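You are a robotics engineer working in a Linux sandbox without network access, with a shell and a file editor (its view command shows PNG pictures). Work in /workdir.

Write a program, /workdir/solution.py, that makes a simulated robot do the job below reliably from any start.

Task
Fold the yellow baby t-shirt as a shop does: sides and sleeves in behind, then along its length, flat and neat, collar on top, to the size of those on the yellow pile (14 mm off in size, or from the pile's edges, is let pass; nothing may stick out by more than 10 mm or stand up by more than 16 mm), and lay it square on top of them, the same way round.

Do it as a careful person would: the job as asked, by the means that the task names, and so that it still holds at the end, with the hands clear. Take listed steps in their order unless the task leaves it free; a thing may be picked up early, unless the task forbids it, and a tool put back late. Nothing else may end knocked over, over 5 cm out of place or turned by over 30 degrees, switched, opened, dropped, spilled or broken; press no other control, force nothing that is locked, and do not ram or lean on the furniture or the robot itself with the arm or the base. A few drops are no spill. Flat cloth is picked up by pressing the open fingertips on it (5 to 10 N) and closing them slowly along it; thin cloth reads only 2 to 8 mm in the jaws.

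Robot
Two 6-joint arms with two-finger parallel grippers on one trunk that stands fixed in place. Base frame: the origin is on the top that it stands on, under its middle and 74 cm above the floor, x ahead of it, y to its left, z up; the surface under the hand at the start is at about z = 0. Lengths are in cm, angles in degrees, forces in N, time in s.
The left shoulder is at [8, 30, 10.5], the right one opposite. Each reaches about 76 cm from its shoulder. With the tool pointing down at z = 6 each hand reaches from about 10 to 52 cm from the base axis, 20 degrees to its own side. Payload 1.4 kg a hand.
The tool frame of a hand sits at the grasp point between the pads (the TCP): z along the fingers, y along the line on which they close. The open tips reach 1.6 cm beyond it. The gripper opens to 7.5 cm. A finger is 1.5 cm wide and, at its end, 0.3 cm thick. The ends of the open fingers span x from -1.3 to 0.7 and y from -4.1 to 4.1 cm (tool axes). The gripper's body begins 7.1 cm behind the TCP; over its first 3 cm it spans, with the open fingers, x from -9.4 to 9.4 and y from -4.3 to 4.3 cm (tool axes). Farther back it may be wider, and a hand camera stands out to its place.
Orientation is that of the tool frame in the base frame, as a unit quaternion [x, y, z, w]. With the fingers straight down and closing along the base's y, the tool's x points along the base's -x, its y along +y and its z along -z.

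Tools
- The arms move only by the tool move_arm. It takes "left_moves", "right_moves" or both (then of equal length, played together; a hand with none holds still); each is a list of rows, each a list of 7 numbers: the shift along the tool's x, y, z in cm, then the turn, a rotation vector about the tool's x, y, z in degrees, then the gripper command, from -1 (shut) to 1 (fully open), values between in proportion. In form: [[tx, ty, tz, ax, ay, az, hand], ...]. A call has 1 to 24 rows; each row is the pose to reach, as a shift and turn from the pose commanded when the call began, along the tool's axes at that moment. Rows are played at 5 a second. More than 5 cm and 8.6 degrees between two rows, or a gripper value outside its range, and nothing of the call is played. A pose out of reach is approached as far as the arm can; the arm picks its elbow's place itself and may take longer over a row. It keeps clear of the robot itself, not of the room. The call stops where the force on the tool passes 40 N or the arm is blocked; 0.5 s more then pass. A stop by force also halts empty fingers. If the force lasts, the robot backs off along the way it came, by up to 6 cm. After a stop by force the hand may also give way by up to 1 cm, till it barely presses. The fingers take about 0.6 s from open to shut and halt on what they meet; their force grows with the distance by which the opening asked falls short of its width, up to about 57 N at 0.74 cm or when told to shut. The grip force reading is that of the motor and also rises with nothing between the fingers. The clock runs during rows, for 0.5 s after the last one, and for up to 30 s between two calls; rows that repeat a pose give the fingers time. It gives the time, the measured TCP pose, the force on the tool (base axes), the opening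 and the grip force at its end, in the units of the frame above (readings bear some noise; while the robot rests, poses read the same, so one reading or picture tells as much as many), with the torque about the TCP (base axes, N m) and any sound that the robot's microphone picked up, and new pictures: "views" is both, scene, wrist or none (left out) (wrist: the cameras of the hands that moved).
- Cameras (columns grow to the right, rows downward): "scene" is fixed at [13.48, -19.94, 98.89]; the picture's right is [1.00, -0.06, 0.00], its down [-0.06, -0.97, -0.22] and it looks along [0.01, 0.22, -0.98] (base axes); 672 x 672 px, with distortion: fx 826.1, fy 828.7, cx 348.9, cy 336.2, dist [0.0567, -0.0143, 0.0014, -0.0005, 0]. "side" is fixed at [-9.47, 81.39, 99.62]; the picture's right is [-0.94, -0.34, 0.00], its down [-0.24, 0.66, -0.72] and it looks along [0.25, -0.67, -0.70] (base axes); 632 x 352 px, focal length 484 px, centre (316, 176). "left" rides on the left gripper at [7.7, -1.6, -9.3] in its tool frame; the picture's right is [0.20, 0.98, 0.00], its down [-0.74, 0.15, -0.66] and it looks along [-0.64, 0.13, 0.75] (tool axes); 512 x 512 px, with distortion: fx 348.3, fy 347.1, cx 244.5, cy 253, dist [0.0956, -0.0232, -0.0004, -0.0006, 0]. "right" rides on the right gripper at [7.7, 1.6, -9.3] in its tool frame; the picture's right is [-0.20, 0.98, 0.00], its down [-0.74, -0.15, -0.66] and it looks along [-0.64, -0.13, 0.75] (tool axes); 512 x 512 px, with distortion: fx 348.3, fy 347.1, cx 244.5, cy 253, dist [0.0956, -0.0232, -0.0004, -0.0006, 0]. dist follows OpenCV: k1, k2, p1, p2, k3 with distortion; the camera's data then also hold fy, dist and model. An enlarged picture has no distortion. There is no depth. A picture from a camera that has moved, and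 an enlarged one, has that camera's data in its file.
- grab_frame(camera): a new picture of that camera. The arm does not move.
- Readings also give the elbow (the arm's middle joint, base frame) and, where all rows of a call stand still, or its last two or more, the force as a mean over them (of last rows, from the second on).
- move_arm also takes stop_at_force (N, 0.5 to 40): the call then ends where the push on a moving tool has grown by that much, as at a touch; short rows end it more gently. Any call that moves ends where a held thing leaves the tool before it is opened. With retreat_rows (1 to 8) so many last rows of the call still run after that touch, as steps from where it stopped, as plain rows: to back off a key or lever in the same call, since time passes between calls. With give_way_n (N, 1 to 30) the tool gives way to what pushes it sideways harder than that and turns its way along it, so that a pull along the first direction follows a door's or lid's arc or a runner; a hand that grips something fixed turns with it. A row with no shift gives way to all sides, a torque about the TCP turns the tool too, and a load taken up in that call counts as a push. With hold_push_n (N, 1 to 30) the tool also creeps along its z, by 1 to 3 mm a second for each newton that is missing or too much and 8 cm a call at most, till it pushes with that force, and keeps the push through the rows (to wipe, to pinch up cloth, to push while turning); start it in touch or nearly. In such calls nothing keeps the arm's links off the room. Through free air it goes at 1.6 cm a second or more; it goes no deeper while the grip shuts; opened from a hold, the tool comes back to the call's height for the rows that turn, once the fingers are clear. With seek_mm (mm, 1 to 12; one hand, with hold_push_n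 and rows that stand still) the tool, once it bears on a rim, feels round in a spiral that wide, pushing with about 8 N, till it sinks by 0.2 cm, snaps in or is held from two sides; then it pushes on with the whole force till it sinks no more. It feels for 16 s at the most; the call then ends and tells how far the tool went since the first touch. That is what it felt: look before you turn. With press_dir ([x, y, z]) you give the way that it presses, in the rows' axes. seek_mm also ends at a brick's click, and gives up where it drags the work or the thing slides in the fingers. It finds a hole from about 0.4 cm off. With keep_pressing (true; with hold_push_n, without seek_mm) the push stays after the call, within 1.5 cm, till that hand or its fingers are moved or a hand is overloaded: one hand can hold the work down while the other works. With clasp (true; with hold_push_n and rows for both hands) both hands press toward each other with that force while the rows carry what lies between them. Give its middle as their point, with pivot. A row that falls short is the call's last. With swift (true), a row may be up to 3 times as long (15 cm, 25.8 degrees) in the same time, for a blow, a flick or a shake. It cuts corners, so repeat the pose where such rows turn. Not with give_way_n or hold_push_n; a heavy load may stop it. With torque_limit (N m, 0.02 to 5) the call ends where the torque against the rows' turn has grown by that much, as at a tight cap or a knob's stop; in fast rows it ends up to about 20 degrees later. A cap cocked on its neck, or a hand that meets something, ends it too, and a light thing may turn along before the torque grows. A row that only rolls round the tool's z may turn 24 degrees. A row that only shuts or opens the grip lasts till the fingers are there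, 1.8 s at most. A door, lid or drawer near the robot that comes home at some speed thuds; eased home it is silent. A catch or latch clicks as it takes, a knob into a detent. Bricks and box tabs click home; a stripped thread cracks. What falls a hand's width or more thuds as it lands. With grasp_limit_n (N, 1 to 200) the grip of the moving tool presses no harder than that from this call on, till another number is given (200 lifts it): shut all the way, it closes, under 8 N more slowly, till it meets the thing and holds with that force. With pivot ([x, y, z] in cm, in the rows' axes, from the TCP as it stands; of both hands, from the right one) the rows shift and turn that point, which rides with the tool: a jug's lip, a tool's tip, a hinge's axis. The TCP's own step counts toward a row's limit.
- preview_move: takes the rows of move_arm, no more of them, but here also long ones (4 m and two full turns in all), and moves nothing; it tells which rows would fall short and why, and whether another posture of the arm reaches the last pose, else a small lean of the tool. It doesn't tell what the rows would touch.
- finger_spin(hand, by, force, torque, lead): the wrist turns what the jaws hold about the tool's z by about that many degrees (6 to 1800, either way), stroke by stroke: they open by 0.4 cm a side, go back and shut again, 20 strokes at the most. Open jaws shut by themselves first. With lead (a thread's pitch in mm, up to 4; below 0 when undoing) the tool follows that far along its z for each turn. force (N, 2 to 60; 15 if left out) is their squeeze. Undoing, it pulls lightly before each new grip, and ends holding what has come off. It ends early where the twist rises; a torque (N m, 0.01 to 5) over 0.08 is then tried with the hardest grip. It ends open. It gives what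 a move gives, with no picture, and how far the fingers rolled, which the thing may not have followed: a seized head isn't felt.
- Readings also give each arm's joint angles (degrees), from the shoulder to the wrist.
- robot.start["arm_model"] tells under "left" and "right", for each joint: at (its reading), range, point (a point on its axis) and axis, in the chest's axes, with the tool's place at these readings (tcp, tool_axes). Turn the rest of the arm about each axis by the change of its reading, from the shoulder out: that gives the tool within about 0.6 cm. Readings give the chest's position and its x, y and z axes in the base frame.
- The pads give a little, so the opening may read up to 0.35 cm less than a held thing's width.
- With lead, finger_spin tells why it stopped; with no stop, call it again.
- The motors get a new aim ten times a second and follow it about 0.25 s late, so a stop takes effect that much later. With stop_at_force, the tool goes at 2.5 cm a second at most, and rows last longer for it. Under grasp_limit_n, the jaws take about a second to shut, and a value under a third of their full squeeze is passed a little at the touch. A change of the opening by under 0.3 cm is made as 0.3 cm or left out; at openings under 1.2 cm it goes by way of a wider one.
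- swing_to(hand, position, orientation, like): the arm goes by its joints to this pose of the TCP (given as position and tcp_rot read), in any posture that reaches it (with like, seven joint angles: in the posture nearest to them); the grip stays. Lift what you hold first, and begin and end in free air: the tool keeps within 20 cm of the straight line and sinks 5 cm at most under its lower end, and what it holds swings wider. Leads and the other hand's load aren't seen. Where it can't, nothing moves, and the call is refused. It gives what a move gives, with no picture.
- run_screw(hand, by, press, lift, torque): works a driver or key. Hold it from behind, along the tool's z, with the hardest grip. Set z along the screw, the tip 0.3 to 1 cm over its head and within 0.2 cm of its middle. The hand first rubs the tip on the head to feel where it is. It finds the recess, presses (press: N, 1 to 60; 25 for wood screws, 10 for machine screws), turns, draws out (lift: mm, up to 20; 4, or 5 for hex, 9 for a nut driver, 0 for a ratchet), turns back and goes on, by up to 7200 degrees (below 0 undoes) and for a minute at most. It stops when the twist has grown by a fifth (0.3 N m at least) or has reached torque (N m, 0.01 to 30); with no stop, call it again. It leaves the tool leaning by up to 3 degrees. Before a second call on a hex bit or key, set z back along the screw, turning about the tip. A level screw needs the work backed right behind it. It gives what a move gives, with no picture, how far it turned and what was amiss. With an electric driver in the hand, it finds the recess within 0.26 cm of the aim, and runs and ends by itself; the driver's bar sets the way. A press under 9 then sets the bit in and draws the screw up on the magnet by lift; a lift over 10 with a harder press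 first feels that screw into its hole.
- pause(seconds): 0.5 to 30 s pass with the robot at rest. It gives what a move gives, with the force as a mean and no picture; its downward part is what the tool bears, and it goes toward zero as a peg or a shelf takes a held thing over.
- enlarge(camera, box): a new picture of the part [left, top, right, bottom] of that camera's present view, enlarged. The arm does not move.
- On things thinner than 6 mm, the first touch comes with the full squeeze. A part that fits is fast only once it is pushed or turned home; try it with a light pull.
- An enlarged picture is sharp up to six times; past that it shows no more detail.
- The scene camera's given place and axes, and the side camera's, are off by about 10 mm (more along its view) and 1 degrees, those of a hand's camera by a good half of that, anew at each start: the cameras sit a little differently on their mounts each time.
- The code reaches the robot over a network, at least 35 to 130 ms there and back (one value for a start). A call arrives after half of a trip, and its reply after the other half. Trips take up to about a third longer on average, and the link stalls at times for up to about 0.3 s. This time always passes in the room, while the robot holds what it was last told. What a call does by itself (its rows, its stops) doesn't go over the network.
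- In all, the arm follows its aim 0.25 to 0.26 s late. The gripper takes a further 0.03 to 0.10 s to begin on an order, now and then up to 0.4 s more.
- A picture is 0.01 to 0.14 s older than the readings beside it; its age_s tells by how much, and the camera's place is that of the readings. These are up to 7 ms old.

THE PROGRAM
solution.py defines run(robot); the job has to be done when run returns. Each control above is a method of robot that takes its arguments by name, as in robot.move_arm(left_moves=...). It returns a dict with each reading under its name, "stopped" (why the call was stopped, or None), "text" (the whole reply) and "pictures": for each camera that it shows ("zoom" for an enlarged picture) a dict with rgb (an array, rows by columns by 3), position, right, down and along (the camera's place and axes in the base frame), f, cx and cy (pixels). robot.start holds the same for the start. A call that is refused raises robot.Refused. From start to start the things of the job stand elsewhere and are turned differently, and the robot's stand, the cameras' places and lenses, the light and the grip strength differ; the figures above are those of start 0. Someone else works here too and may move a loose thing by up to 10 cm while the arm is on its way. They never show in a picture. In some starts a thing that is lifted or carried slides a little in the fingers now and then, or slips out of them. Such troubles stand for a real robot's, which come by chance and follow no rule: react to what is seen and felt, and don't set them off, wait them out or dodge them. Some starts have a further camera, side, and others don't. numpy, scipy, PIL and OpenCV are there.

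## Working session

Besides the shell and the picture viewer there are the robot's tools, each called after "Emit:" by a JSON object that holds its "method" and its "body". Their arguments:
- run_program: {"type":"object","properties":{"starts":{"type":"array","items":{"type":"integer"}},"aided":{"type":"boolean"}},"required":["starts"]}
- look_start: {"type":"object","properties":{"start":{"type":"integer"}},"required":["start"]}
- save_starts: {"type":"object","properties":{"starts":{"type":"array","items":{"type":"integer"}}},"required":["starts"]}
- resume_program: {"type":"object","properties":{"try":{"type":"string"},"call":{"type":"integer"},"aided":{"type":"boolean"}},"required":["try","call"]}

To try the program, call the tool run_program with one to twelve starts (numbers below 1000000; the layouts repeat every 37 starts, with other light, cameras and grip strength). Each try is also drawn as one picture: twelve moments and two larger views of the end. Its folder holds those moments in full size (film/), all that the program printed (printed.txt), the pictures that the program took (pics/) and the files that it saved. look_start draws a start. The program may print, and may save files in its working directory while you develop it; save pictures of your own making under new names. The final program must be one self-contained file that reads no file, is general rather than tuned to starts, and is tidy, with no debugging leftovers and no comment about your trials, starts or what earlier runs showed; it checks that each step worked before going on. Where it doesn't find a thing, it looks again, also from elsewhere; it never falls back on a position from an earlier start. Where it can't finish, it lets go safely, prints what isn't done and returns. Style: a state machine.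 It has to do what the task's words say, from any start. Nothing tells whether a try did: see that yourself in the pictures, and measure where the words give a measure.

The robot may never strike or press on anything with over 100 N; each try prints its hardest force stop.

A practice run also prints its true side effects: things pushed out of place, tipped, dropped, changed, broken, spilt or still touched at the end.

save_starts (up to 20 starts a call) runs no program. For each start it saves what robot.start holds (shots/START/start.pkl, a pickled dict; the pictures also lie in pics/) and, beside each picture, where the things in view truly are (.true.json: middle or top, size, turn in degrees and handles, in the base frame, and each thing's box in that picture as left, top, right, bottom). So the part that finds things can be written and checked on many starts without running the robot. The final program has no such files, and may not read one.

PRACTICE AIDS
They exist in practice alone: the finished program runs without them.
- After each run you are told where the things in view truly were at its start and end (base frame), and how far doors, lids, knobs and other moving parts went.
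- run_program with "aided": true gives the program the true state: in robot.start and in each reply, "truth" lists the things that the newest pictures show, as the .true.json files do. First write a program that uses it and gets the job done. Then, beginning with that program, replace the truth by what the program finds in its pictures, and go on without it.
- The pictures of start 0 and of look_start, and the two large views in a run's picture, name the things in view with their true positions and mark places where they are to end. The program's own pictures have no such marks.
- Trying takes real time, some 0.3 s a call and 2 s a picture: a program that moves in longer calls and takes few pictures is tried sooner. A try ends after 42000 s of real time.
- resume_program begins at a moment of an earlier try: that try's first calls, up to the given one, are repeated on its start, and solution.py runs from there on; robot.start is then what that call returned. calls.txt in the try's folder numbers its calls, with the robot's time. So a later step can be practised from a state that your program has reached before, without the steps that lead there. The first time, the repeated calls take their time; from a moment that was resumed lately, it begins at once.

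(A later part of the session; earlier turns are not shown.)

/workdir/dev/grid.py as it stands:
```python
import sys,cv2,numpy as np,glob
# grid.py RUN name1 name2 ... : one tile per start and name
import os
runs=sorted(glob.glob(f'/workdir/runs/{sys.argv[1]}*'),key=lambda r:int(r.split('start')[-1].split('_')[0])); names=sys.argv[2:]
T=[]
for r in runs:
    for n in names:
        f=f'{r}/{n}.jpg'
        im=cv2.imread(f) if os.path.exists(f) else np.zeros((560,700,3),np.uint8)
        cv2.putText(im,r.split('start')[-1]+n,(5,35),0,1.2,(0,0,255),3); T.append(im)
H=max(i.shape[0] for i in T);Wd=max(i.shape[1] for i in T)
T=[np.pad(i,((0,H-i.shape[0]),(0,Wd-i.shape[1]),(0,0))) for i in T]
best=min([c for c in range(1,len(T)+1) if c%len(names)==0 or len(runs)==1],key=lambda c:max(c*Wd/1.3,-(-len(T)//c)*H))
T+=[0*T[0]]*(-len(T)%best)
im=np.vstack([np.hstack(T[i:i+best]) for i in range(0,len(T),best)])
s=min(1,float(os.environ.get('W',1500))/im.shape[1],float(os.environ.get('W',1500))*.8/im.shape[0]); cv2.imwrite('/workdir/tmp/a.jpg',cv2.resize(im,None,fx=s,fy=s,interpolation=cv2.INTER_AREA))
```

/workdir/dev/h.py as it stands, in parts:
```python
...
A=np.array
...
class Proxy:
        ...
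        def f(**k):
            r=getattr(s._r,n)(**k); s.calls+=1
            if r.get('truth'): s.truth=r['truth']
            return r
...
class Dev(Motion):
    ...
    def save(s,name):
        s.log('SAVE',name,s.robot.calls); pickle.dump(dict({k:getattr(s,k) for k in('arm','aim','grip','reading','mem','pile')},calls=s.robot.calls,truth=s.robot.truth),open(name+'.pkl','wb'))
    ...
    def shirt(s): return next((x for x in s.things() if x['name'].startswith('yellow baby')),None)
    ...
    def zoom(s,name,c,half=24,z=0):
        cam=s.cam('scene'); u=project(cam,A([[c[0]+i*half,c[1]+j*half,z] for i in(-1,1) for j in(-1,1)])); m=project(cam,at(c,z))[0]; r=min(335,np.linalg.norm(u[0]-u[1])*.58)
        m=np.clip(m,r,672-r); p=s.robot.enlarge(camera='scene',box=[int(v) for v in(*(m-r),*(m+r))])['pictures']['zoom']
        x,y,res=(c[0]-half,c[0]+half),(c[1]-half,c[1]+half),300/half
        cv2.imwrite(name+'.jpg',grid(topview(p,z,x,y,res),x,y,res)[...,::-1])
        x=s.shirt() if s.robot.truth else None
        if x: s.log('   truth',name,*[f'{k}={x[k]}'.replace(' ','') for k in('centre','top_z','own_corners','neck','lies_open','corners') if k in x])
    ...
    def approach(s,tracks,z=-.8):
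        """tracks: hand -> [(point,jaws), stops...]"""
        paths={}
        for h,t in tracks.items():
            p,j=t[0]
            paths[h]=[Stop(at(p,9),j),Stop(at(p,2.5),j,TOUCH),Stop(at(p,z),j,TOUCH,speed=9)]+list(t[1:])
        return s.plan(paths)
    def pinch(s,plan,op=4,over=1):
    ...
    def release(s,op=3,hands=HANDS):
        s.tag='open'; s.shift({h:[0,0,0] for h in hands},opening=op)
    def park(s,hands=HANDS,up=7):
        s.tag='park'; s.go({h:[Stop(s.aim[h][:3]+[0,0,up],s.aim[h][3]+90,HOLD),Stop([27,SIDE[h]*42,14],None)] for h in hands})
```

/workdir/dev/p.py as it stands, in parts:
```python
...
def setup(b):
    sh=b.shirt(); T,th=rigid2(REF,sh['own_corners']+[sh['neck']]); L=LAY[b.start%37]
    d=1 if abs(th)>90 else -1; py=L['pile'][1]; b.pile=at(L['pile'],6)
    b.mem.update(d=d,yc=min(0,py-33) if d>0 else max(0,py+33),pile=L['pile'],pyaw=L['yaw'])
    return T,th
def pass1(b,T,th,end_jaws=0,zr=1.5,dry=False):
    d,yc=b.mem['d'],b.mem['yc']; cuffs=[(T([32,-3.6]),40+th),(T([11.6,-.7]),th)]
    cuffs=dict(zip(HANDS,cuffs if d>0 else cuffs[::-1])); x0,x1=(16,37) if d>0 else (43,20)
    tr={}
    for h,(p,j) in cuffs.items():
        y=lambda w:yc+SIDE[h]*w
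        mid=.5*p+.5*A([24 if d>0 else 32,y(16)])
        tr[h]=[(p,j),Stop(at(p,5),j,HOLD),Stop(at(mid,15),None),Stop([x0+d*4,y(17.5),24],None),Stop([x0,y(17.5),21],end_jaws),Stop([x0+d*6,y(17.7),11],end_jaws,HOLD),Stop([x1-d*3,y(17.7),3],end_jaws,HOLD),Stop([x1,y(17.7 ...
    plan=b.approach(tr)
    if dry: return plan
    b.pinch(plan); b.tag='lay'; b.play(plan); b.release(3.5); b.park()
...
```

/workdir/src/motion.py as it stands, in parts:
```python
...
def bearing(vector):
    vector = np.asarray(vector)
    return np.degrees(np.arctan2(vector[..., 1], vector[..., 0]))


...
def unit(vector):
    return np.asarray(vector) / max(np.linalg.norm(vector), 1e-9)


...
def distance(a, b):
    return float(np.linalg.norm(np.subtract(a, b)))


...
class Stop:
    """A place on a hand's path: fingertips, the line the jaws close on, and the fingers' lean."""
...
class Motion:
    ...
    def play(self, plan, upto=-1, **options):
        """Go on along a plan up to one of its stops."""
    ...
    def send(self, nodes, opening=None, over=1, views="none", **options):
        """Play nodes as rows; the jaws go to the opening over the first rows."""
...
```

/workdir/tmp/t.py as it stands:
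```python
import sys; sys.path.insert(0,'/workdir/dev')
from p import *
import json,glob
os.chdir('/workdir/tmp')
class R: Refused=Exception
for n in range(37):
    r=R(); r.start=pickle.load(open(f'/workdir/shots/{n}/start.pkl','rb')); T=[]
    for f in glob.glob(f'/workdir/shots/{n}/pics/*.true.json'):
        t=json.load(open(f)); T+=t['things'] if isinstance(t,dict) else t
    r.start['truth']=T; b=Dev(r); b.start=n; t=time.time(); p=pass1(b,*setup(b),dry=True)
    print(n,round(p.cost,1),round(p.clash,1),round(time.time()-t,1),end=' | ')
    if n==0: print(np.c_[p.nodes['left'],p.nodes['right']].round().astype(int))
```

Emit:
{"method": "run_program", "body": {"starts": [0,20,26,27,33,17,23,28], "aided": true}}

```text
start 0: the program ran to its end; ended at 48 s after 15 calls; force stops 0; side effects: none; picture: runs/016_start0/film.png
truly, at the start (base frame, cm): yellow baby t-shirt middle [20.5, 1.5, 1.7], its own corners (two of the hem, then the upper outer ends) [[21.0, 5.8, 0.2], [18.4, 2.6, 0.2], [28.9, -4.2, 0.2], [13.4, -1.0, 1.2]], the middle of its top edge [16.7, 9.4, 0.3], 35% lying open; folded baby t-shirt middle [22.5, -26.2, 5.0], turned -89.0 degrees; folded baby t-shirt middle [22.9, -26.9, 3.0], turned -88.0 degrees; folded baby t-shirt middle [23.2, -26.4, 1.0], turned -91.0 degrees; aloe sample pack middle [5.5, 54.5, 1.2], turned -86.0 degrees
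truly, at the end (base frame, cm): yellow baby t-shirt middle [29.7, 5.9, 0.4], its own corners (two of the hem, then the upper outer ends) [[47.2, 18.2, 0.9], [47.0, -6.3, 0.3], [21.3, -13.7, 0.5], [21.4, 25.2, 0.9]], the middle of its top edge [14.6, 6.1, 0.2], 95% lying open; folded baby t-shirt middle [22.5, -26.2, 5.0], turned -89.0 degrees; folded baby t-shirt middle [22.9, -26.9, 3.0], turned -88.0 degrees; rose sample pack middle [15.0, 54.5, 1.2], turned -95.0 degrees; folded baby t-shirt middle [23.2, -26.4, 1.0], turned -91.0 degrees

start 20: the program crashed; ended at 24 s after 8 calls; force stops 0; side effects: none; picture: runs/016_start20/film.png
truly, at the start (base frame, cm): yellow baby t-shirt middle [20.2, 13.7, 1.7], its own corners (two of the hem, then the upper outer ends) [[20.9, 18.0, 0.2], [18.2, 14.9, 0.2], [28.3, 7.6, 0.2], [13.0, 11.5, 1.2]], the middle of its top edge [16.8, 21.8, 0.3], 35% lying open; folded baby t-shirt middle [23.5, -17.6, 5.0], turned -109.0 degrees; folded baby t-shirt middle [23.4, -19.2, 3.0], turned -108.0 degrees; folded baby t-shirt middle [24.1, -18.7, 1.0], turned -111.0 degrees
truly, at the end (base frame, cm): yellow baby t-shirt middle [23.3, 18.8, 0.7], its own corners (two of the hem, then the upper outer ends) [[35.9, 31.9, 0.7], [36.1, 6.5, 1.0], [19.2, 0.9, 1.4], [14.5, 31.5, 0.3]], the middle of its top edge [27.5, 19.3, 0.6], 60% lying open; folded baby t-shirt middle [23.5, -17.6, 5.0], turned -109.0 degrees; folded baby t-shirt middle [23.4, -19.2, 3.0], turned -108.0 degrees; folded baby t-shirt middle [24.1, -18.7, 1.0], turned -111.0 degrees
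Traceback (most recent call last):
  File "solution.py", line 7, in run
    page(b,lift=6*(i//2%2),slow=1+4*(i%3==0)); b.zoom('b',c,26); b.save('s2')
    ~~~~^^^^^^^^^^^^^^^^^^^^^^^^^^^^^^^^^^^^^
  File "/workdir/dev/p.py", line 32, in page
    b.pinch(plan,op,slow); b.tag='page'; b.play(plan); b.release(3); b.park()
    ~~~~~~~^^^^^^^^^^^^^^
  File "/workdir/dev/h.py", line 60, in pinch
    hands=list(plan.nodes); s.tag='down'; s.play(plan,2,opening=op); todo=hands
                                          ~~~~~~^^^^^^^^^^^^^^^^^^^
  File "/workdir/src/motion.py", line 288, in play
    raise Trouble("no clear path for the arms")
motion.Trouble: no clear path for the arms

start 26: the program crashed; ended at 5 s after 1 calls; force stops 0; side effects: baby tee is still touched; picture: runs/016_start26/film.png
truly, at the start (base frame, cm): yellow baby t-shirt middle [17.4, -3.2, 1.7], its own corners (two of the hem, then the upper outer ends) [[19.2, 0.7, 0.2], [15.7, -1.6, 0.2], [23.7, -11.2, 0.2], [9.8, -3.4, 1.2]], the middle of its top edge [16.2, 5.4, 0.3], 34% lying open; folded baby t-shirt middle [27.4, -26.9, 5.0], turned -111.0 degrees; folded baby t-shirt middle [27.3, -28.5, 3.0], turned -110.0 degrees; folded baby t-shirt middle [28.0, -28.0, 1.0], turned -112.0 degrees
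truly, at the end (base frame, cm): yellow baby t-shirt middle [17.4, -3.2, 1.7], its own corners (two of the hem, then the upper outer ends) [[19.2, 0.7, 0.2], [15.7, -1.6, 0.2], [23.7, -11.2, 0.2], [9.8, -3.4, 1.2]], the middle of its top edge [16.2, 5.4, 0.3], 34% lying open; folded baby t-shirt middle [27.4, -26.9, 5.0], turned -111.0 degrees; folded baby t-shirt middle [27.3, -28.5, 3.0], turned -110.0 degrees; folded baby t-shirt middle [28.0, -28.0, 1.0], turned -112.0 degrees
Traceback (most recent call last):
  File "solution.py", line 6, in run
    pass1(b,T,th,end_jaws=90*(i%2)); b.zoom('a',c,26); b.save('s1')
    ~~~~~^^^^^^^^^^^^^^^^^^^^^^^^^^
  File "/workdir/dev/p.py", line 18, in pass1
    b.pinch(plan); b.tag='lay'; b.play(plan); b.release(3.5); b.park()
    ~~~~~~~^^^^^^
  File "/workdir/dev/h.py", line 60, in pinch
    hands=list(plan.nodes); s.tag='down'; s.play(plan,2,opening=op); todo=hands
                                          ~~~~~~^^^^^^^^^^^^^^^^^^^
  File "/workdir/src/motion.py", line 300, in play
    self.send({h: np.array([np.interp(times, clock, c) for c in n.T]).T for h, n in nodes.items()}, **options)
    ~~~~~~~~~^^^^^^^^^^^^^^^^^^^^^^^^^^^^^^^^^^^^^^^^^^^^^^^^^^^^^^^^^^^^^^^^^^^^^^^^^^^^^^^^^^^^^^^^^^^^^^^^^
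  File "/workdir/dev/h.py", line 35, in send
    try: super().send(nodes,**k)
         ~~~~~~~~~~~~^^^^^^^^^^^
  File "/workdir/src/motion.py", line 332, in send
    raise Trouble(halted)
motion.Trouble: a pose is out of reach

start 27: the program crashed; ended at 22 s after 8 calls; force stops 0; side effects: none; picture: runs/016_start27/film.png
truly, at the start (base frame, cm): yellow baby t-shirt middle [17.8, 2.9, 1.7], its own corners (two of the hem, then the upper outer ends) [[21.2, 5.6, 0.2], [17.1, 5.1, 0.2], [19.8, -7.1, 0.2], [11.0, 6.1, 1.2]], the middle of its top edge [20.7, 11.2, 0.3], 35% lying open; folded baby t-shirt middle [31.0, -23.9, 5.0], turned -124.0 degrees; folded baby t-shirt middle [30.6, -24.7, 3.0], turned -123.0 degrees; folded baby t-shirt middle [31.4, -24.3, 1.0], turned -125.0 degrees
truly, at the end (base frame, cm): yellow baby t-shirt middle [27.7, 10.7, 0.8], its own corners (two of the hem, then the upper outer ends) [[41.6, 22.3, 0.7], [38.8, -3.0, 1.0], [21.6, -4.2, 0.1], [21.5, 26.4, 0.1]], the middle of its top edge [32.4, 10.5, 0.6], 59% lying open; camomile sample pack middle [24.5, 54.5, 1.2], turned -88.0 degrees; folded baby t-shirt middle [31.0, -23.9, 5.0], turned -124.0 degrees; folded baby t-shirt middle [30.6, -24.7, 3.0], turned -123.0 degrees; rose sample pack middle [15.0, 54.5, 1.2], turned -95.0 degrees; folded baby t-shirt middle [31.4, -24.3, 1.0], turned -125.0 degrees
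Traceback (most recent call last):
  File "solution.py", line 7, in run
    page(b,lift=6*(i//2%2),slow=1+4*(i%3==0)); b.zoom('b',c,26); b.save('s2')
    ~~~~^^^^^^^^^^^^^^^^^^^^^^^^^^^^^^^^^^^^^
  File "/workdir/dev/p.py", line 32, in page
    b.pinch(plan,op,slow); b.tag='page'; b.play(plan); b.release(3); b.park()
    ~~~~~~~^^^^^^^^^^^^^^
  File "/workdir/dev/h.py", line 60, in pinch
    hands=list(plan.nodes); s.tag='down'; s.play(plan,2,opening=op); todo=hands
                                          ~~~~~~^^^^^^^^^^^^^^^^^^^
  File "/workdir/src/motion.py", line 288, in play
    raise Trouble("no clear path for the arms")
motion.Trouble: no clear path for the arms

start 33: the program ran to its end; ended at 44 s after 14 calls; force stops 0; side effects: none; picture: runs/016_start33/film.png
truly, at the start (base frame, cm): yellow baby t-shirt middle [19.8, -1.3, 1.7], its own corners (two of the hem, then the upper outer ends) [[22.7, 1.9, 0.2], [18.7, 0.8, 0.2], [23.5, -10.8, 0.2], [12.5, 0.7, 1.2]], the middle of its top edge [21.2, 7.3, 0.3], 34% lying open; folded baby t-shirt middle [30.9, -31.1, 5.0], turned -118.0 degrees; folded baby t-shirt middle [30.6, -32.2, 3.0], turned -117.0 degrees; folded baby t-shirt middle [31.4, -31.8, 1.0], turned -120.0 degrees
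truly, at the end (base frame, cm): yellow baby t-shirt middle [29.9, 1.8, 0.6], its own corners (two of the hem, then the upper outer ends) [[46.6, 13.6, 0.2], [46.9, -9.9, 0.3], [19.8, -16.0, 1.0], [20.6, 21.0, 0.6]], the middle of its top edge [19.3, 2.0, 0.2], 88% lying open; folded baby t-shirt middle [30.9, -31.1, 5.0], turned -118.0 degrees; folded baby t-shirt middle [30.6, -32.2, 3.0], turned -117.0 degrees; folded baby t-shirt middle [31.4, -31.8, 1.0], turned -120.0 degrees

start 17: the program crashed; ended at 5 s after 1 calls; force stops 0; side effects: baby tee is still touched; picture: runs/016_start17/film.png
truly, at the start (base frame, cm): yellow baby t-shirt middle [17.0, -0.8, 1.7], its own corners (two of the hem, then the upper outer ends) [[19.2, 3.0, 0.2], [15.5, 1.0, 0.2], [22.5, -9.3, 0.2], [9.5, -0.3, 1.2]], the middle of its top edge [16.7, 8.0, 0.3], 35% lying open; folded baby t-shirt middle [31.4, -22.9, 5.0], turned -54.0 degrees; folded baby t-shirt middle [31.8, -23.6, 3.0], turned -53.0 degrees; folded baby t-shirt middle [31.9, -22.8, 1.0], turned -56.0 degrees; camomile sample pack middle [24.5, 54.5, 1.2], turned -88.0 degrees
truly, at the end (base frame, cm): yellow baby t-shirt middle [17.0, -0.7, 1.7], its own corners (two of the hem, then the upper outer ends) [[19.2, 3.0, 0.2], [15.5, 1.0, 0.2], [22.5, -9.3, 0.2], [9.5, -0.3, 1.1]], the middle of its top edge [16.7, 8.0, 0.3], 35% lying open; folded baby t-shirt middle [31.4, -22.9, 5.0], turned -54.0 degrees; folded baby t-shirt middle [31.9, -22.8, 1.0], turned -56.0 degrees; folded baby t-shirt middle [31.8, -23.6, 3.0], turned -53.0 degrees
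Traceback (most recent call last):
  File "solution.py", line 6, in run
    pass1(b,T,th,end_jaws=90*(i%2)); b.zoom('a',c,26); b.save('s1')
    ~~~~~^^^^^^^^^^^^^^^^^^^^^^^^^^
  File "/workdir/dev/p.py", line 18, in pass1
    b.pinch(plan); b.tag='lay'; b.play(plan); b.release(3.5); b.park()
    ~~~~~~~^^^^^^
  File "/workdir/dev/h.py", line 60, in pinch
    hands=list(plan.nodes); s.tag='down'; s.play(plan,2,opening=op); todo=hands
                                          ~~~~~~^^^^^^^^^^^^^^^^^^^
  File "/workdir/src/motion.py", line 300, in play
    self.send({h: np.array([np.interp(times, clock, c) for c in n.T]).T for h, n in nodes.items()}, **options)
    ~~~~~~~~~^^^^^^^^^^^^^^^^^^^^^^^^^^^^^^^^^^^^^^^^^^^^^^^^^^^^^^^^^^^^^^^^^^^^^^^^^^^^^^^^^^^^^^^^^^^^^^^^^
  File "/workdir/dev/h.py", line 35, in send
    try: super().send(nodes,**k)
         ~~~~~~~~~~~~^^^^^^^^^^^
  File "/workdir/src/motion.py", line 332, in send
    raise Trouble(halted)
motion.Trouble: a pose is out of reach

start 23: the program ran to its end; ended at 51 s after 15 calls; force stops 0; side effects: none; picture: runs/016_start23/film.png
truly, at the start (base frame, cm): yellow baby t-shirt middle [20.3, 1.3, 1.7], its own corners (two of the hem, then the upper outer ends) [[18.5, -2.6, 0.2], [22.0, -0.4, 0.2], [14.2, 9.4, 0.2], [27.9, 1.4, 1.2]], the middle of its top edge [21.4, -7.4, 0.3], 34% lying open; folded baby t-shirt middle [24.9, 32.3, 5.0], turned 100.0 degrees; folded baby t-shirt middle [24.5, 32.4, 3.0], turned 101.0 degrees; folded baby t-shirt middle [24.1, 31.7, 1.0], turned 99.0 degrees
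truly, at the end (base frame, cm): yellow baby t-shirt middle [27.0, -1.6, 0.7], its own corners (two of the hem, then the upper outer ends) [[11.3, -8.7, 0.2], [9.2, 1.8, 0.3], [30.3, 10.8, 0.1], [36.6, -18.2, 1.0]], the middle of its top edge [40.7, 0.7, 0.3], 76% lying open; folded baby t-shirt middle [24.9, 32.3, 5.0], turned 100.0 degrees; folded baby t-shirt middle [24.5, 32.4, 3.0], turned 101.0 degrees; folded baby t-shirt middle [24.1, 31.7, 1.0], turned 99.0 degrees; rose sample pack middle [25.0, -54.5, 1.2], turned 85.0 degrees; aloe sample pack middle [34.5, -54.5, 1.2], turned 94.0 degrees; camomile sample pack middle [15.5, -54.5, 1.2], turned 92.0 degrees; teal sample box inner wall middle [25.0, -68.2, 0.2], turned to -0.0 degrees (shut 90.0, open 0.0); teal sample box wall top middle [25.0, -70.9, 0.2], turned to -0.0 degrees (shut 90.0, open 0.0); teal sample box front wall middle [25.0, -73.7, 0.2], turned to -0.0 degrees (shut 90.0, open 0.0); teal sample box left front ear middle [37.6, -73.6, 0.2], turned to -0.0 degrees (shut 90.0, open 0.0)
truly, parts that move: teal sample box inner wall turns from 90 (shut) to 0 (open) degrees: -0 at the start, -0 to -0 on the way, -0 at the end; teal sample box wall top turns from 90 (shut) to 0 (open) degrees: -0 at the start, -0 to -0 on the way, -0 at the end; teal sample box front wall turns from 90 (shut) to 0 (open) degrees: -0 at the start, -0 to -0 on the way, -0 at the end; teal sample box left front ear turns from 90 (shut) to 0 (open) degrees: -0 at the start, -0 to -0 on the way, -0 at the end

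start 28: the program ran to its end; ended at 39 s after 15 calls; force stops 0; side effects: none; picture: runs/016_start28/film.png
truly, at the start (base frame, cm): yellow baby t-shirt middle [16.7, 2.3, 1.7], its own corners (two of the hem, then the upper outer ends) [[14.9, -1.6, 0.2], [18.4, 0.6, 0.2], [10.6, 10.4, 0.2], [24.3, 2.4, 1.2]], the middle of its top edge [17.8, -6.4, 0.3], 34% lying open; folded baby t-shirt middle [25.1, 26.4, 5.0], turned 75.0 degrees; folded baby t-shirt middle [25.2, 28.0, 3.0], turned 76.0 degrees; folded baby t-shirt middle [24.5, 27.5, 1.0], turned 74.0 degrees
truly, at the end (base frame, cm): yellow baby t-shirt middle [25.7, -7.5, 0.5], its own corners (two of the hem, then the upper outer ends) [[8.1, -17.4, 1.0], [10.6, 6.3, 0.2], [33.9, 6.5, 0.3], [28.2, -23.9, 0.1]], the middle of its top edge [41.3, -9.8, 0.2], 90% lying open; folded baby t-shirt middle [25.1, 26.4, 5.0], turned 75.0 degrees; folded baby t-shirt middle [25.2, 28.0, 3.0], turned 76.0 degrees; rose sample pack middle [25.0, -54.5, 1.2], turned 85.0 degrees; aloe sample pack middle [34.5, -54.5, 1.2], turned 94.0 degrees; folded baby t-shirt middle [24.5, 27.5, 1.0], turned 74.0 degrees; camomile sample pack middle [15.5, -54.5, 1.2], turned 92.0 degrees; teal sample box inner wall middle [25.0, -68.2, 0.2], turned to -0.0 degrees (shut 90.0, open 0.0); teal sample box wall top middle [25.0, -70.9, 0.2], turned to -0.0 degrees (shut 90.0, open 0.0); teal sample box front wall middle [25.0, -73.7, 0.2], turned to -0.0 degrees (shut 90.0, open 0.0); teal sample box left front ear middle [37.6, -73.6, 0.2], turned to -0.0 degrees (shut 90.0, open 0.0)
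truly, parts that move: teal sample box inner wall turns from 90 (shut) to 0 (open) degrees: -0 at the start, -0 to -0 on the way, -0 at the end; teal sample box wall top turns from 90 (shut) to 0 (open) degrees: -0 at the start, -0 to -0 on the way, -0 at the end; teal sample box front wall turns from 90 (shut) to 0 (open) degrees: -0 at the start, -0 to -0 on the way, -0 at the end; teal sample box left front ear turns from 90 (shut) to 0 (open) degrees: -0 at the start, -0 to -0 on the way, -0 at the end
```

```bash
cd /workdir && grep -E "PINCH|TROUBLE|SAVE s2" runs/016*/log.txt | sed 's/runs.016_//;s/.log.txt//' | cut -c1-200; W=1500 python3 dev/grid.py 016 a b
```

```text
start0:PINCH 0 1 ('left', 0.45) ('right', 0.4)
start0:PINCH 0 5 ('left', 0.25) ('right', 0.3)
start0:SAVE s2 15
start17:TROUBLE a pose is out of reach ["left hand out of reach, approached as far as the arm can: row 17 (row 17: the arm would meet the robot's body; short by 0.4 cm and 2.0 degrees)"]
start20:PINCH 0 1 ('left', 0.55) ('right', 0.4)
start23:PINCH 0 1 ('left', 0.27) ('right', 0.46)
start23:PINCH 0 5 ('left', 0.25) ('right', 0.19)
start23:SAVE s2 15
start26:TROUBLE a pose is out of reach ["left hand out of reach, approached as far as the arm can: row 17 (row 17: the arm would meet the robot's body; short by 0.4 cm and 1.0 degrees)"]
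start27:PINCH 0 1 ('left', 0.49) ('right', 0.4)
start28:PINCH 0 1 ('left', 0.29) ('right', 0.55)
start28:PINCH 0 1 ('left', 0.29) ('right', 0.29)
start28:SAVE s2 15
start33:PINCH 0 1 ('left', 0.37) ('right', 0.41)
start33:PINCH 0 1 ('left', 0.3) ('right', 0.37)
start33:SAVE s2 14
```

View /workdir/tmp/a.jpg

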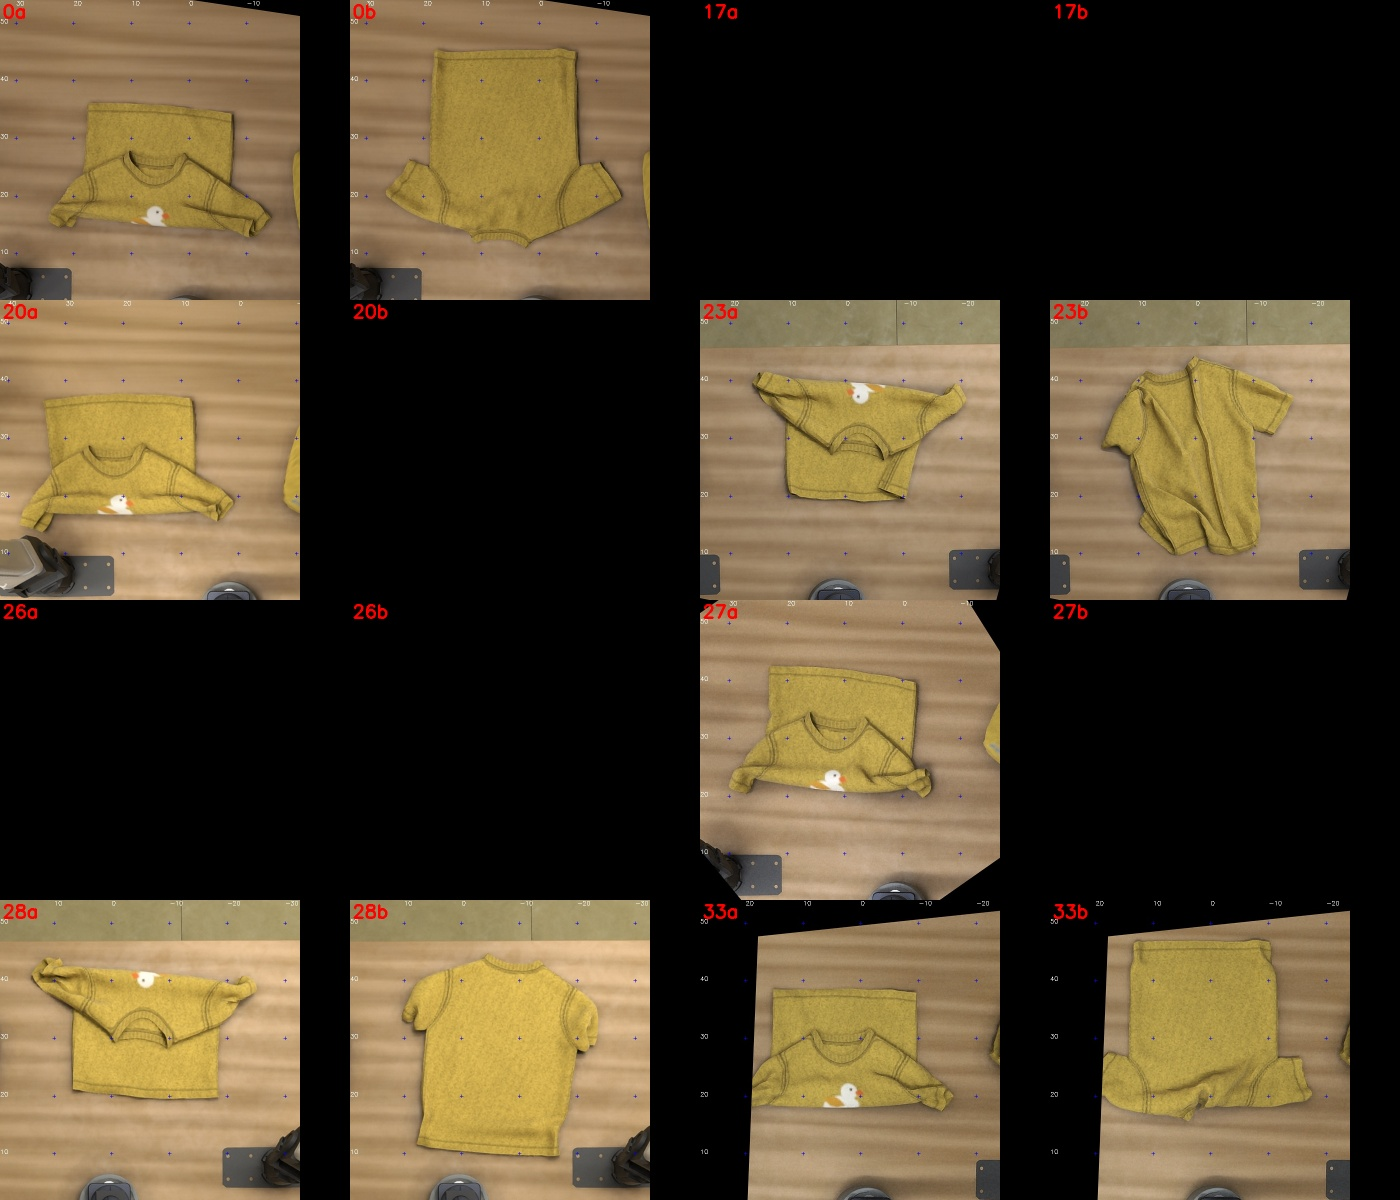

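```bash
cd /workdir && tail -14 runs/016_start23/log.txt | cut -c1-200; grep plan runs/016_start2[07]/log.txt; grep down runs/016_start{17,26}/log.txt; ls runs/016_start23/film
```

```text
  plan cost=2.3 clash=-2.7 cpu=0.2
park #5 t=18.9 w=199 | l [27.3 42.  14. ] d=[ 0.3 -0.  -0. ] [-90.   2.   1.] o=3.46 | r [ 27.1 -42.2  14. ] d=[ 0.1 -0.2 -0. ] [90.  2. -1.] o=3.55
   truth a centre=[31.5,-4.8,0.8] top_z=2.8 own_corners=[[20.1,-8.5,1.4],[19.8,7.6,1.1],[38.5,12.4,0.4],[36.4,-20.2,0.5]] neck=[27.0,-4.3,0.6] lies_open=0.56 corners=[[40.7,12.7,0.7],[19.8,7.6,1.1],[1
SAVE s1 7
  plan cost=19.4 clash=-1.0 cpu=0.8
down #9 t=27.4 w=222 | l [21.6  6.2  0.5] d=[ 0.  -0.1  1.3] [ 1. -8.  0.] o=3.95 | r [22.5 -6.6  0.6] d=[0.6 0.6 1.4] [ 1. 24.  0.] o=3.97
close #10 t=39.7 w=424 | l [21.5  5.7  0.5] d=[-0.1 -0.6  1.4] [ 1. -8.  0.] o=0.25 | r [23.1 -5.7  0.6] d=[1.2 1.4 1.5] [ 1. 24.  0.] o=0.19
PINCH 0 5 ('left', 0.25) ('right', 0.19)
page #12 t=46.6 w=532 | l [11.3  6.7  1.8] d=[ 0.3 -3.9  0.8] [0. 0. 0.] o=0.23 | r [12.3 -7.9  1.9] d=[1.3 4.1 0.9] [0. 0. 0.] o=0.21
open #13 t=47.7 w=549 | l [11.2  9.6  1.4] d=[ 0.2 -1.   0.4] [0. 0. 0.] o=3.04 | r [ 11.1 -10.9   1.4] d=[0.1 1.1 0.4] [0. 0. 0.] o=3.0
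  plan cost=0.6 clash=-2.9 cpu=0.3
park #14 t=50.9 w=564 | l [27.  42.  13.9] d=[-0.  -0.  -0.1] [30.  2.  1.] o=3.04 | r [ 26.9 -42.   13.8] d=[-0.1 -0.  -0.2] [-30.   2.  -1.] o=3.0
   truth b centre=[27.0,-1.6,0.7] top_z=2.9 own_corners=[[11.3,-8.7,0.2],[9.2,1.8,0.3],[30.3,10.8,0.1],[36.6,-18.2,1.0]] neck=[40.7,0.7,0.3] lies_open=0.76 corners=[[41.0,6.1,0.2],[14.5,7.6,0.7],[10.5
SAVE s2 15
runs/016_start20/log.txt:  plan cost=8.5 clash=-1.4 cpu=0.9
runs/016_start20/log.txt:  plan cost=0.3 clash=-1.7 cpu=0.3
runs/016_start20/log.txt:  plan cost=1203.7 clash=10.3 cpu=0.9
runs/016_start27/log.txt:  plan cost=7.3 clash=-1.6 cpu=1.0
runs/016_start27/log.txt:  plan cost=0.2 clash=-2.3 cpu=0.2
runs/016_start27/log.txt:  plan cost=380.5 clash=6.3 cpu=1.1
runs/016_start17/log.txt:down #1 t=5.2 w=16 | l [7.9 0.7 3. ] d=[0. 0. 0.] [ 50. -23. -23.] o=4.0 | r [ 25.6 -10.1   2.4] d=[0. 0. 0.] [106.  -0.  -0.] o=4.0
runs/016_start26/log.txt:down #1 t=5.2 w=12 | l [ 8.2 -2.4  4.4] d=[0. 0. 0.] [ 42. -19. -11.] o=4.0 | r [ 27.  -11.8   3.9] d=[0. 0. 0.] [98.  0.  8.] o=4.0
00_0s.png
01_10s.png
02_10s.png
03_15s.png
04_19s.png
05_26s.png
06_26s.png
07_40s.png
08_45s.png
09_51s.png
10_51s.png
11_51s.png
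```

View /workdir/runs/016_start23/film.png

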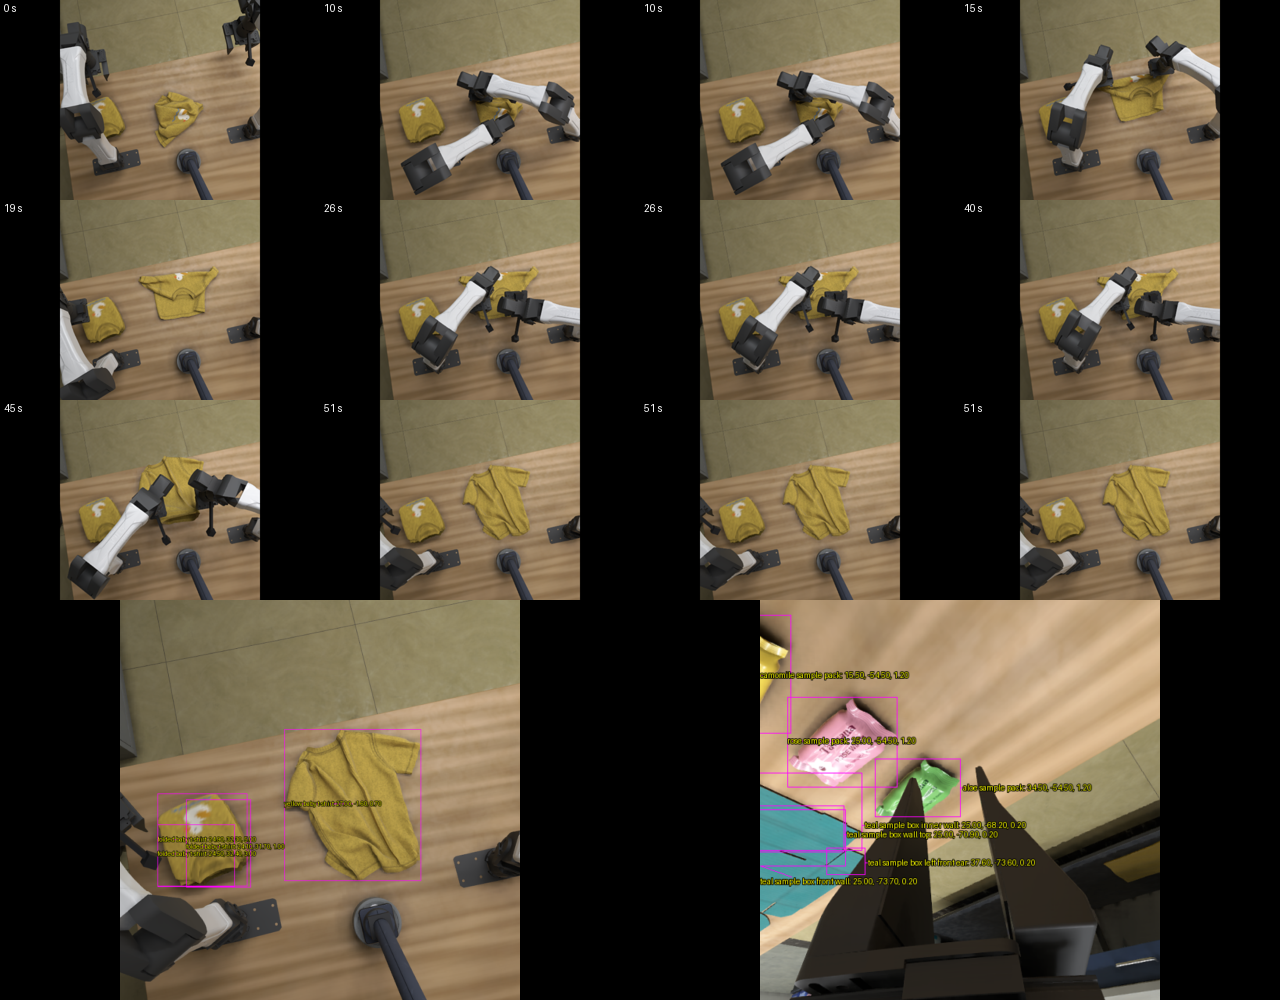

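```bash
cd /workdir && python3 - <<'E'
s=open('dev/p.py').read()
s=s[:s.index('def pass1')]+'''def pass1(b,T,th,end_jaws=0,zr=1.5,shake=0,dry=False):
    d,yc=b.mem['d'],b.mem['yc']; cuffs=[(T([32,-3.6]),40+th),(T([11.6,-.7]),th)]
    cuffs=dict(zip(HANDS,cuffs if d>0 else cuffs[::-1])); x0,x1=(16,38) if d>0 else (46,23)
    tr={}
    for h,(p,j) in cuffs.items():
        y=lambda w:yc+SIDE[h]*w
        mid=.5*p+.5*A([26 if d>0 else 32,y(16)])
        tr[h]=[(p,j),Stop(at(p,5),j,HOLD),Stop(at(mid,15),None),Stop([26 if d>0 else 36,y(17.7),28],None),Stop([x0,y(17.5),22],end_jaws),Stop([x0+d*6,y(17.7),11],end_jaws,HOLD),Stop([x1-d*3,y(17.7),3],end_jaws,HOLD),Stop([x1,y(17.7),zr],end_jaws,HOLD)]
    plan=b.approach(tr)
    if dry: return plan
    b.pinch(plan); b.tag='lay'; b.play(plan,5)
    if shake:
        b.send({h:b.aim[h]+np.outer([1,1,0,0,1,1,0,0,0,0],[4.5,0,0,0,0,0]) for h in HANDS})
    b.play(plan); b.release(3.5); b.park()
def page(b,over=15,lift=0,op=4,zr=1.0,inset=(1.8,1.3),dry=False):
    d,yc=b.mem['d'],b.mem['yc']; sh=b.shirt(); C=A(sh['own_corners'])[:,:2]
    hem=sorted(C[:2],key=lambda p:-p[1]); lat=unit(hem[0]-hem[1]); up=A([lat[1],-lat[0]])*d
    G={h:hem[i]+up*inset[0]-SIDE[h]*lat*inset[1] for i,h in enumerate(HANDS)}; m=(G['left']+G['right'])/2
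    R=19.5; crease=m+up*R; w=distance(*G.values())/2+.2; xe=10.5 if d>0 else 49
    tr={}
    for h in HANDS:
        s=SIDE[h]*lat*w
        arc=lambda a,e=0:at(crease+s-up*(R+e)*np.cos(np.radians(a)),zr+(R+e)*np.sin(np.radians(a)))
        back=lambda a,e=0:A([xe+d*(1.5+R-(R+e)*np.cos(np.radians(a))),yc+SIDE[h]*w,zr+(R+e)*np.sin(np.radians(a))]); j=bearing(lat)
        tr[h]=[(G[h],j)]+[Stop(arc(a,e),j,HOLD) for a,e in((30,0),(60,0),(90,lift/2),(90+over,lift))]+[Stop(back(a,e),90,HOLD) for a,e in((80,lift),(55,lift/3),(25,0),(0,1.5))]
    plan=b.approach(tr)
    if dry: return plan
    b.pinch(plan,op); b.tag='page'; b.play(plan); b.release(3); b.park()
def safe(f):
    def run(robot):
        try: f(robot)
        except Trouble as e: print('TROUBLE',e)
    return run
'''
open('dev/p.py','w').write(s)
E
python3 tmp/t.py | tail -1; cat > solution.py <<'E'
import sys; sys.path.insert(0,'/workdir/dev')
from p import *
@safe
def run(robot):
    b=Dev(robot); i=[0,37,20,57,27,64,33,70,23,60,28,65].index(b.start)
    T,th=setup(b); c=[30,b.mem['yc']]
    pass1(b,T,th,shake=i%2); b.zoom('a',c,26); b.save('s1')
    page(b,lift=[2,4,6][i%3]); b.zoom('b',c,26); b.save('s2')
E
```

```text
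1 39.2 -0.1 1.2 | 2 8.9 -1.3 1.1 | 3 15.1 -1.0 1.1 | 4 32.8 -0.5 1.3 | 5 14.9 -1.2 1.1 | 6 11.1 -1.1 1.0 | 7 59.2 -0.8 1.1 | 8 24.9 -1.6 1.1 | 9 18.7 -1.5 1.2 | 10 18.3 0.3 1.3 | 11 14.0 -1.0 1.1 | 12 16.2 -1.2 1.2 | 13 8.2 -1.4 1.1 | 14 7.1 -1.8 1.0 | 15 12.1 -1.5 1.0 | 16 14.0 -0.8 1.1 | 17 37.8 -0.6 1.2 | 18 6.1 -1.5 1.0 | 19 4.3 -1.8 1.0 | 20 9.9 -1.6 1.1 | 21 4.9 -1.5 1.1 | 22 4.2 -1.3 1.1 | 23 3.6 -1.5 1.2 | 24 47.9 -0.2 1.3 | 25 17.7 -1.5 1.1 | 26 63.3 -0.3 1.2 | 27 7.8 -1.7 1.2 | 28 21.1 0.4 1.3 | 29 12.9 -0.9 1.3 | 30 15.9 -0.7 1.1 | 31 10.4 -1.2 1.1 | 32 8.9 -1.4 1.3 | 33 13.2 -1.5 1.1 | 34 10.1 -1.2 1.3 | 35 33.4 -0.2 1.3 | 36 5.7 -1.5 1.1 | 
```

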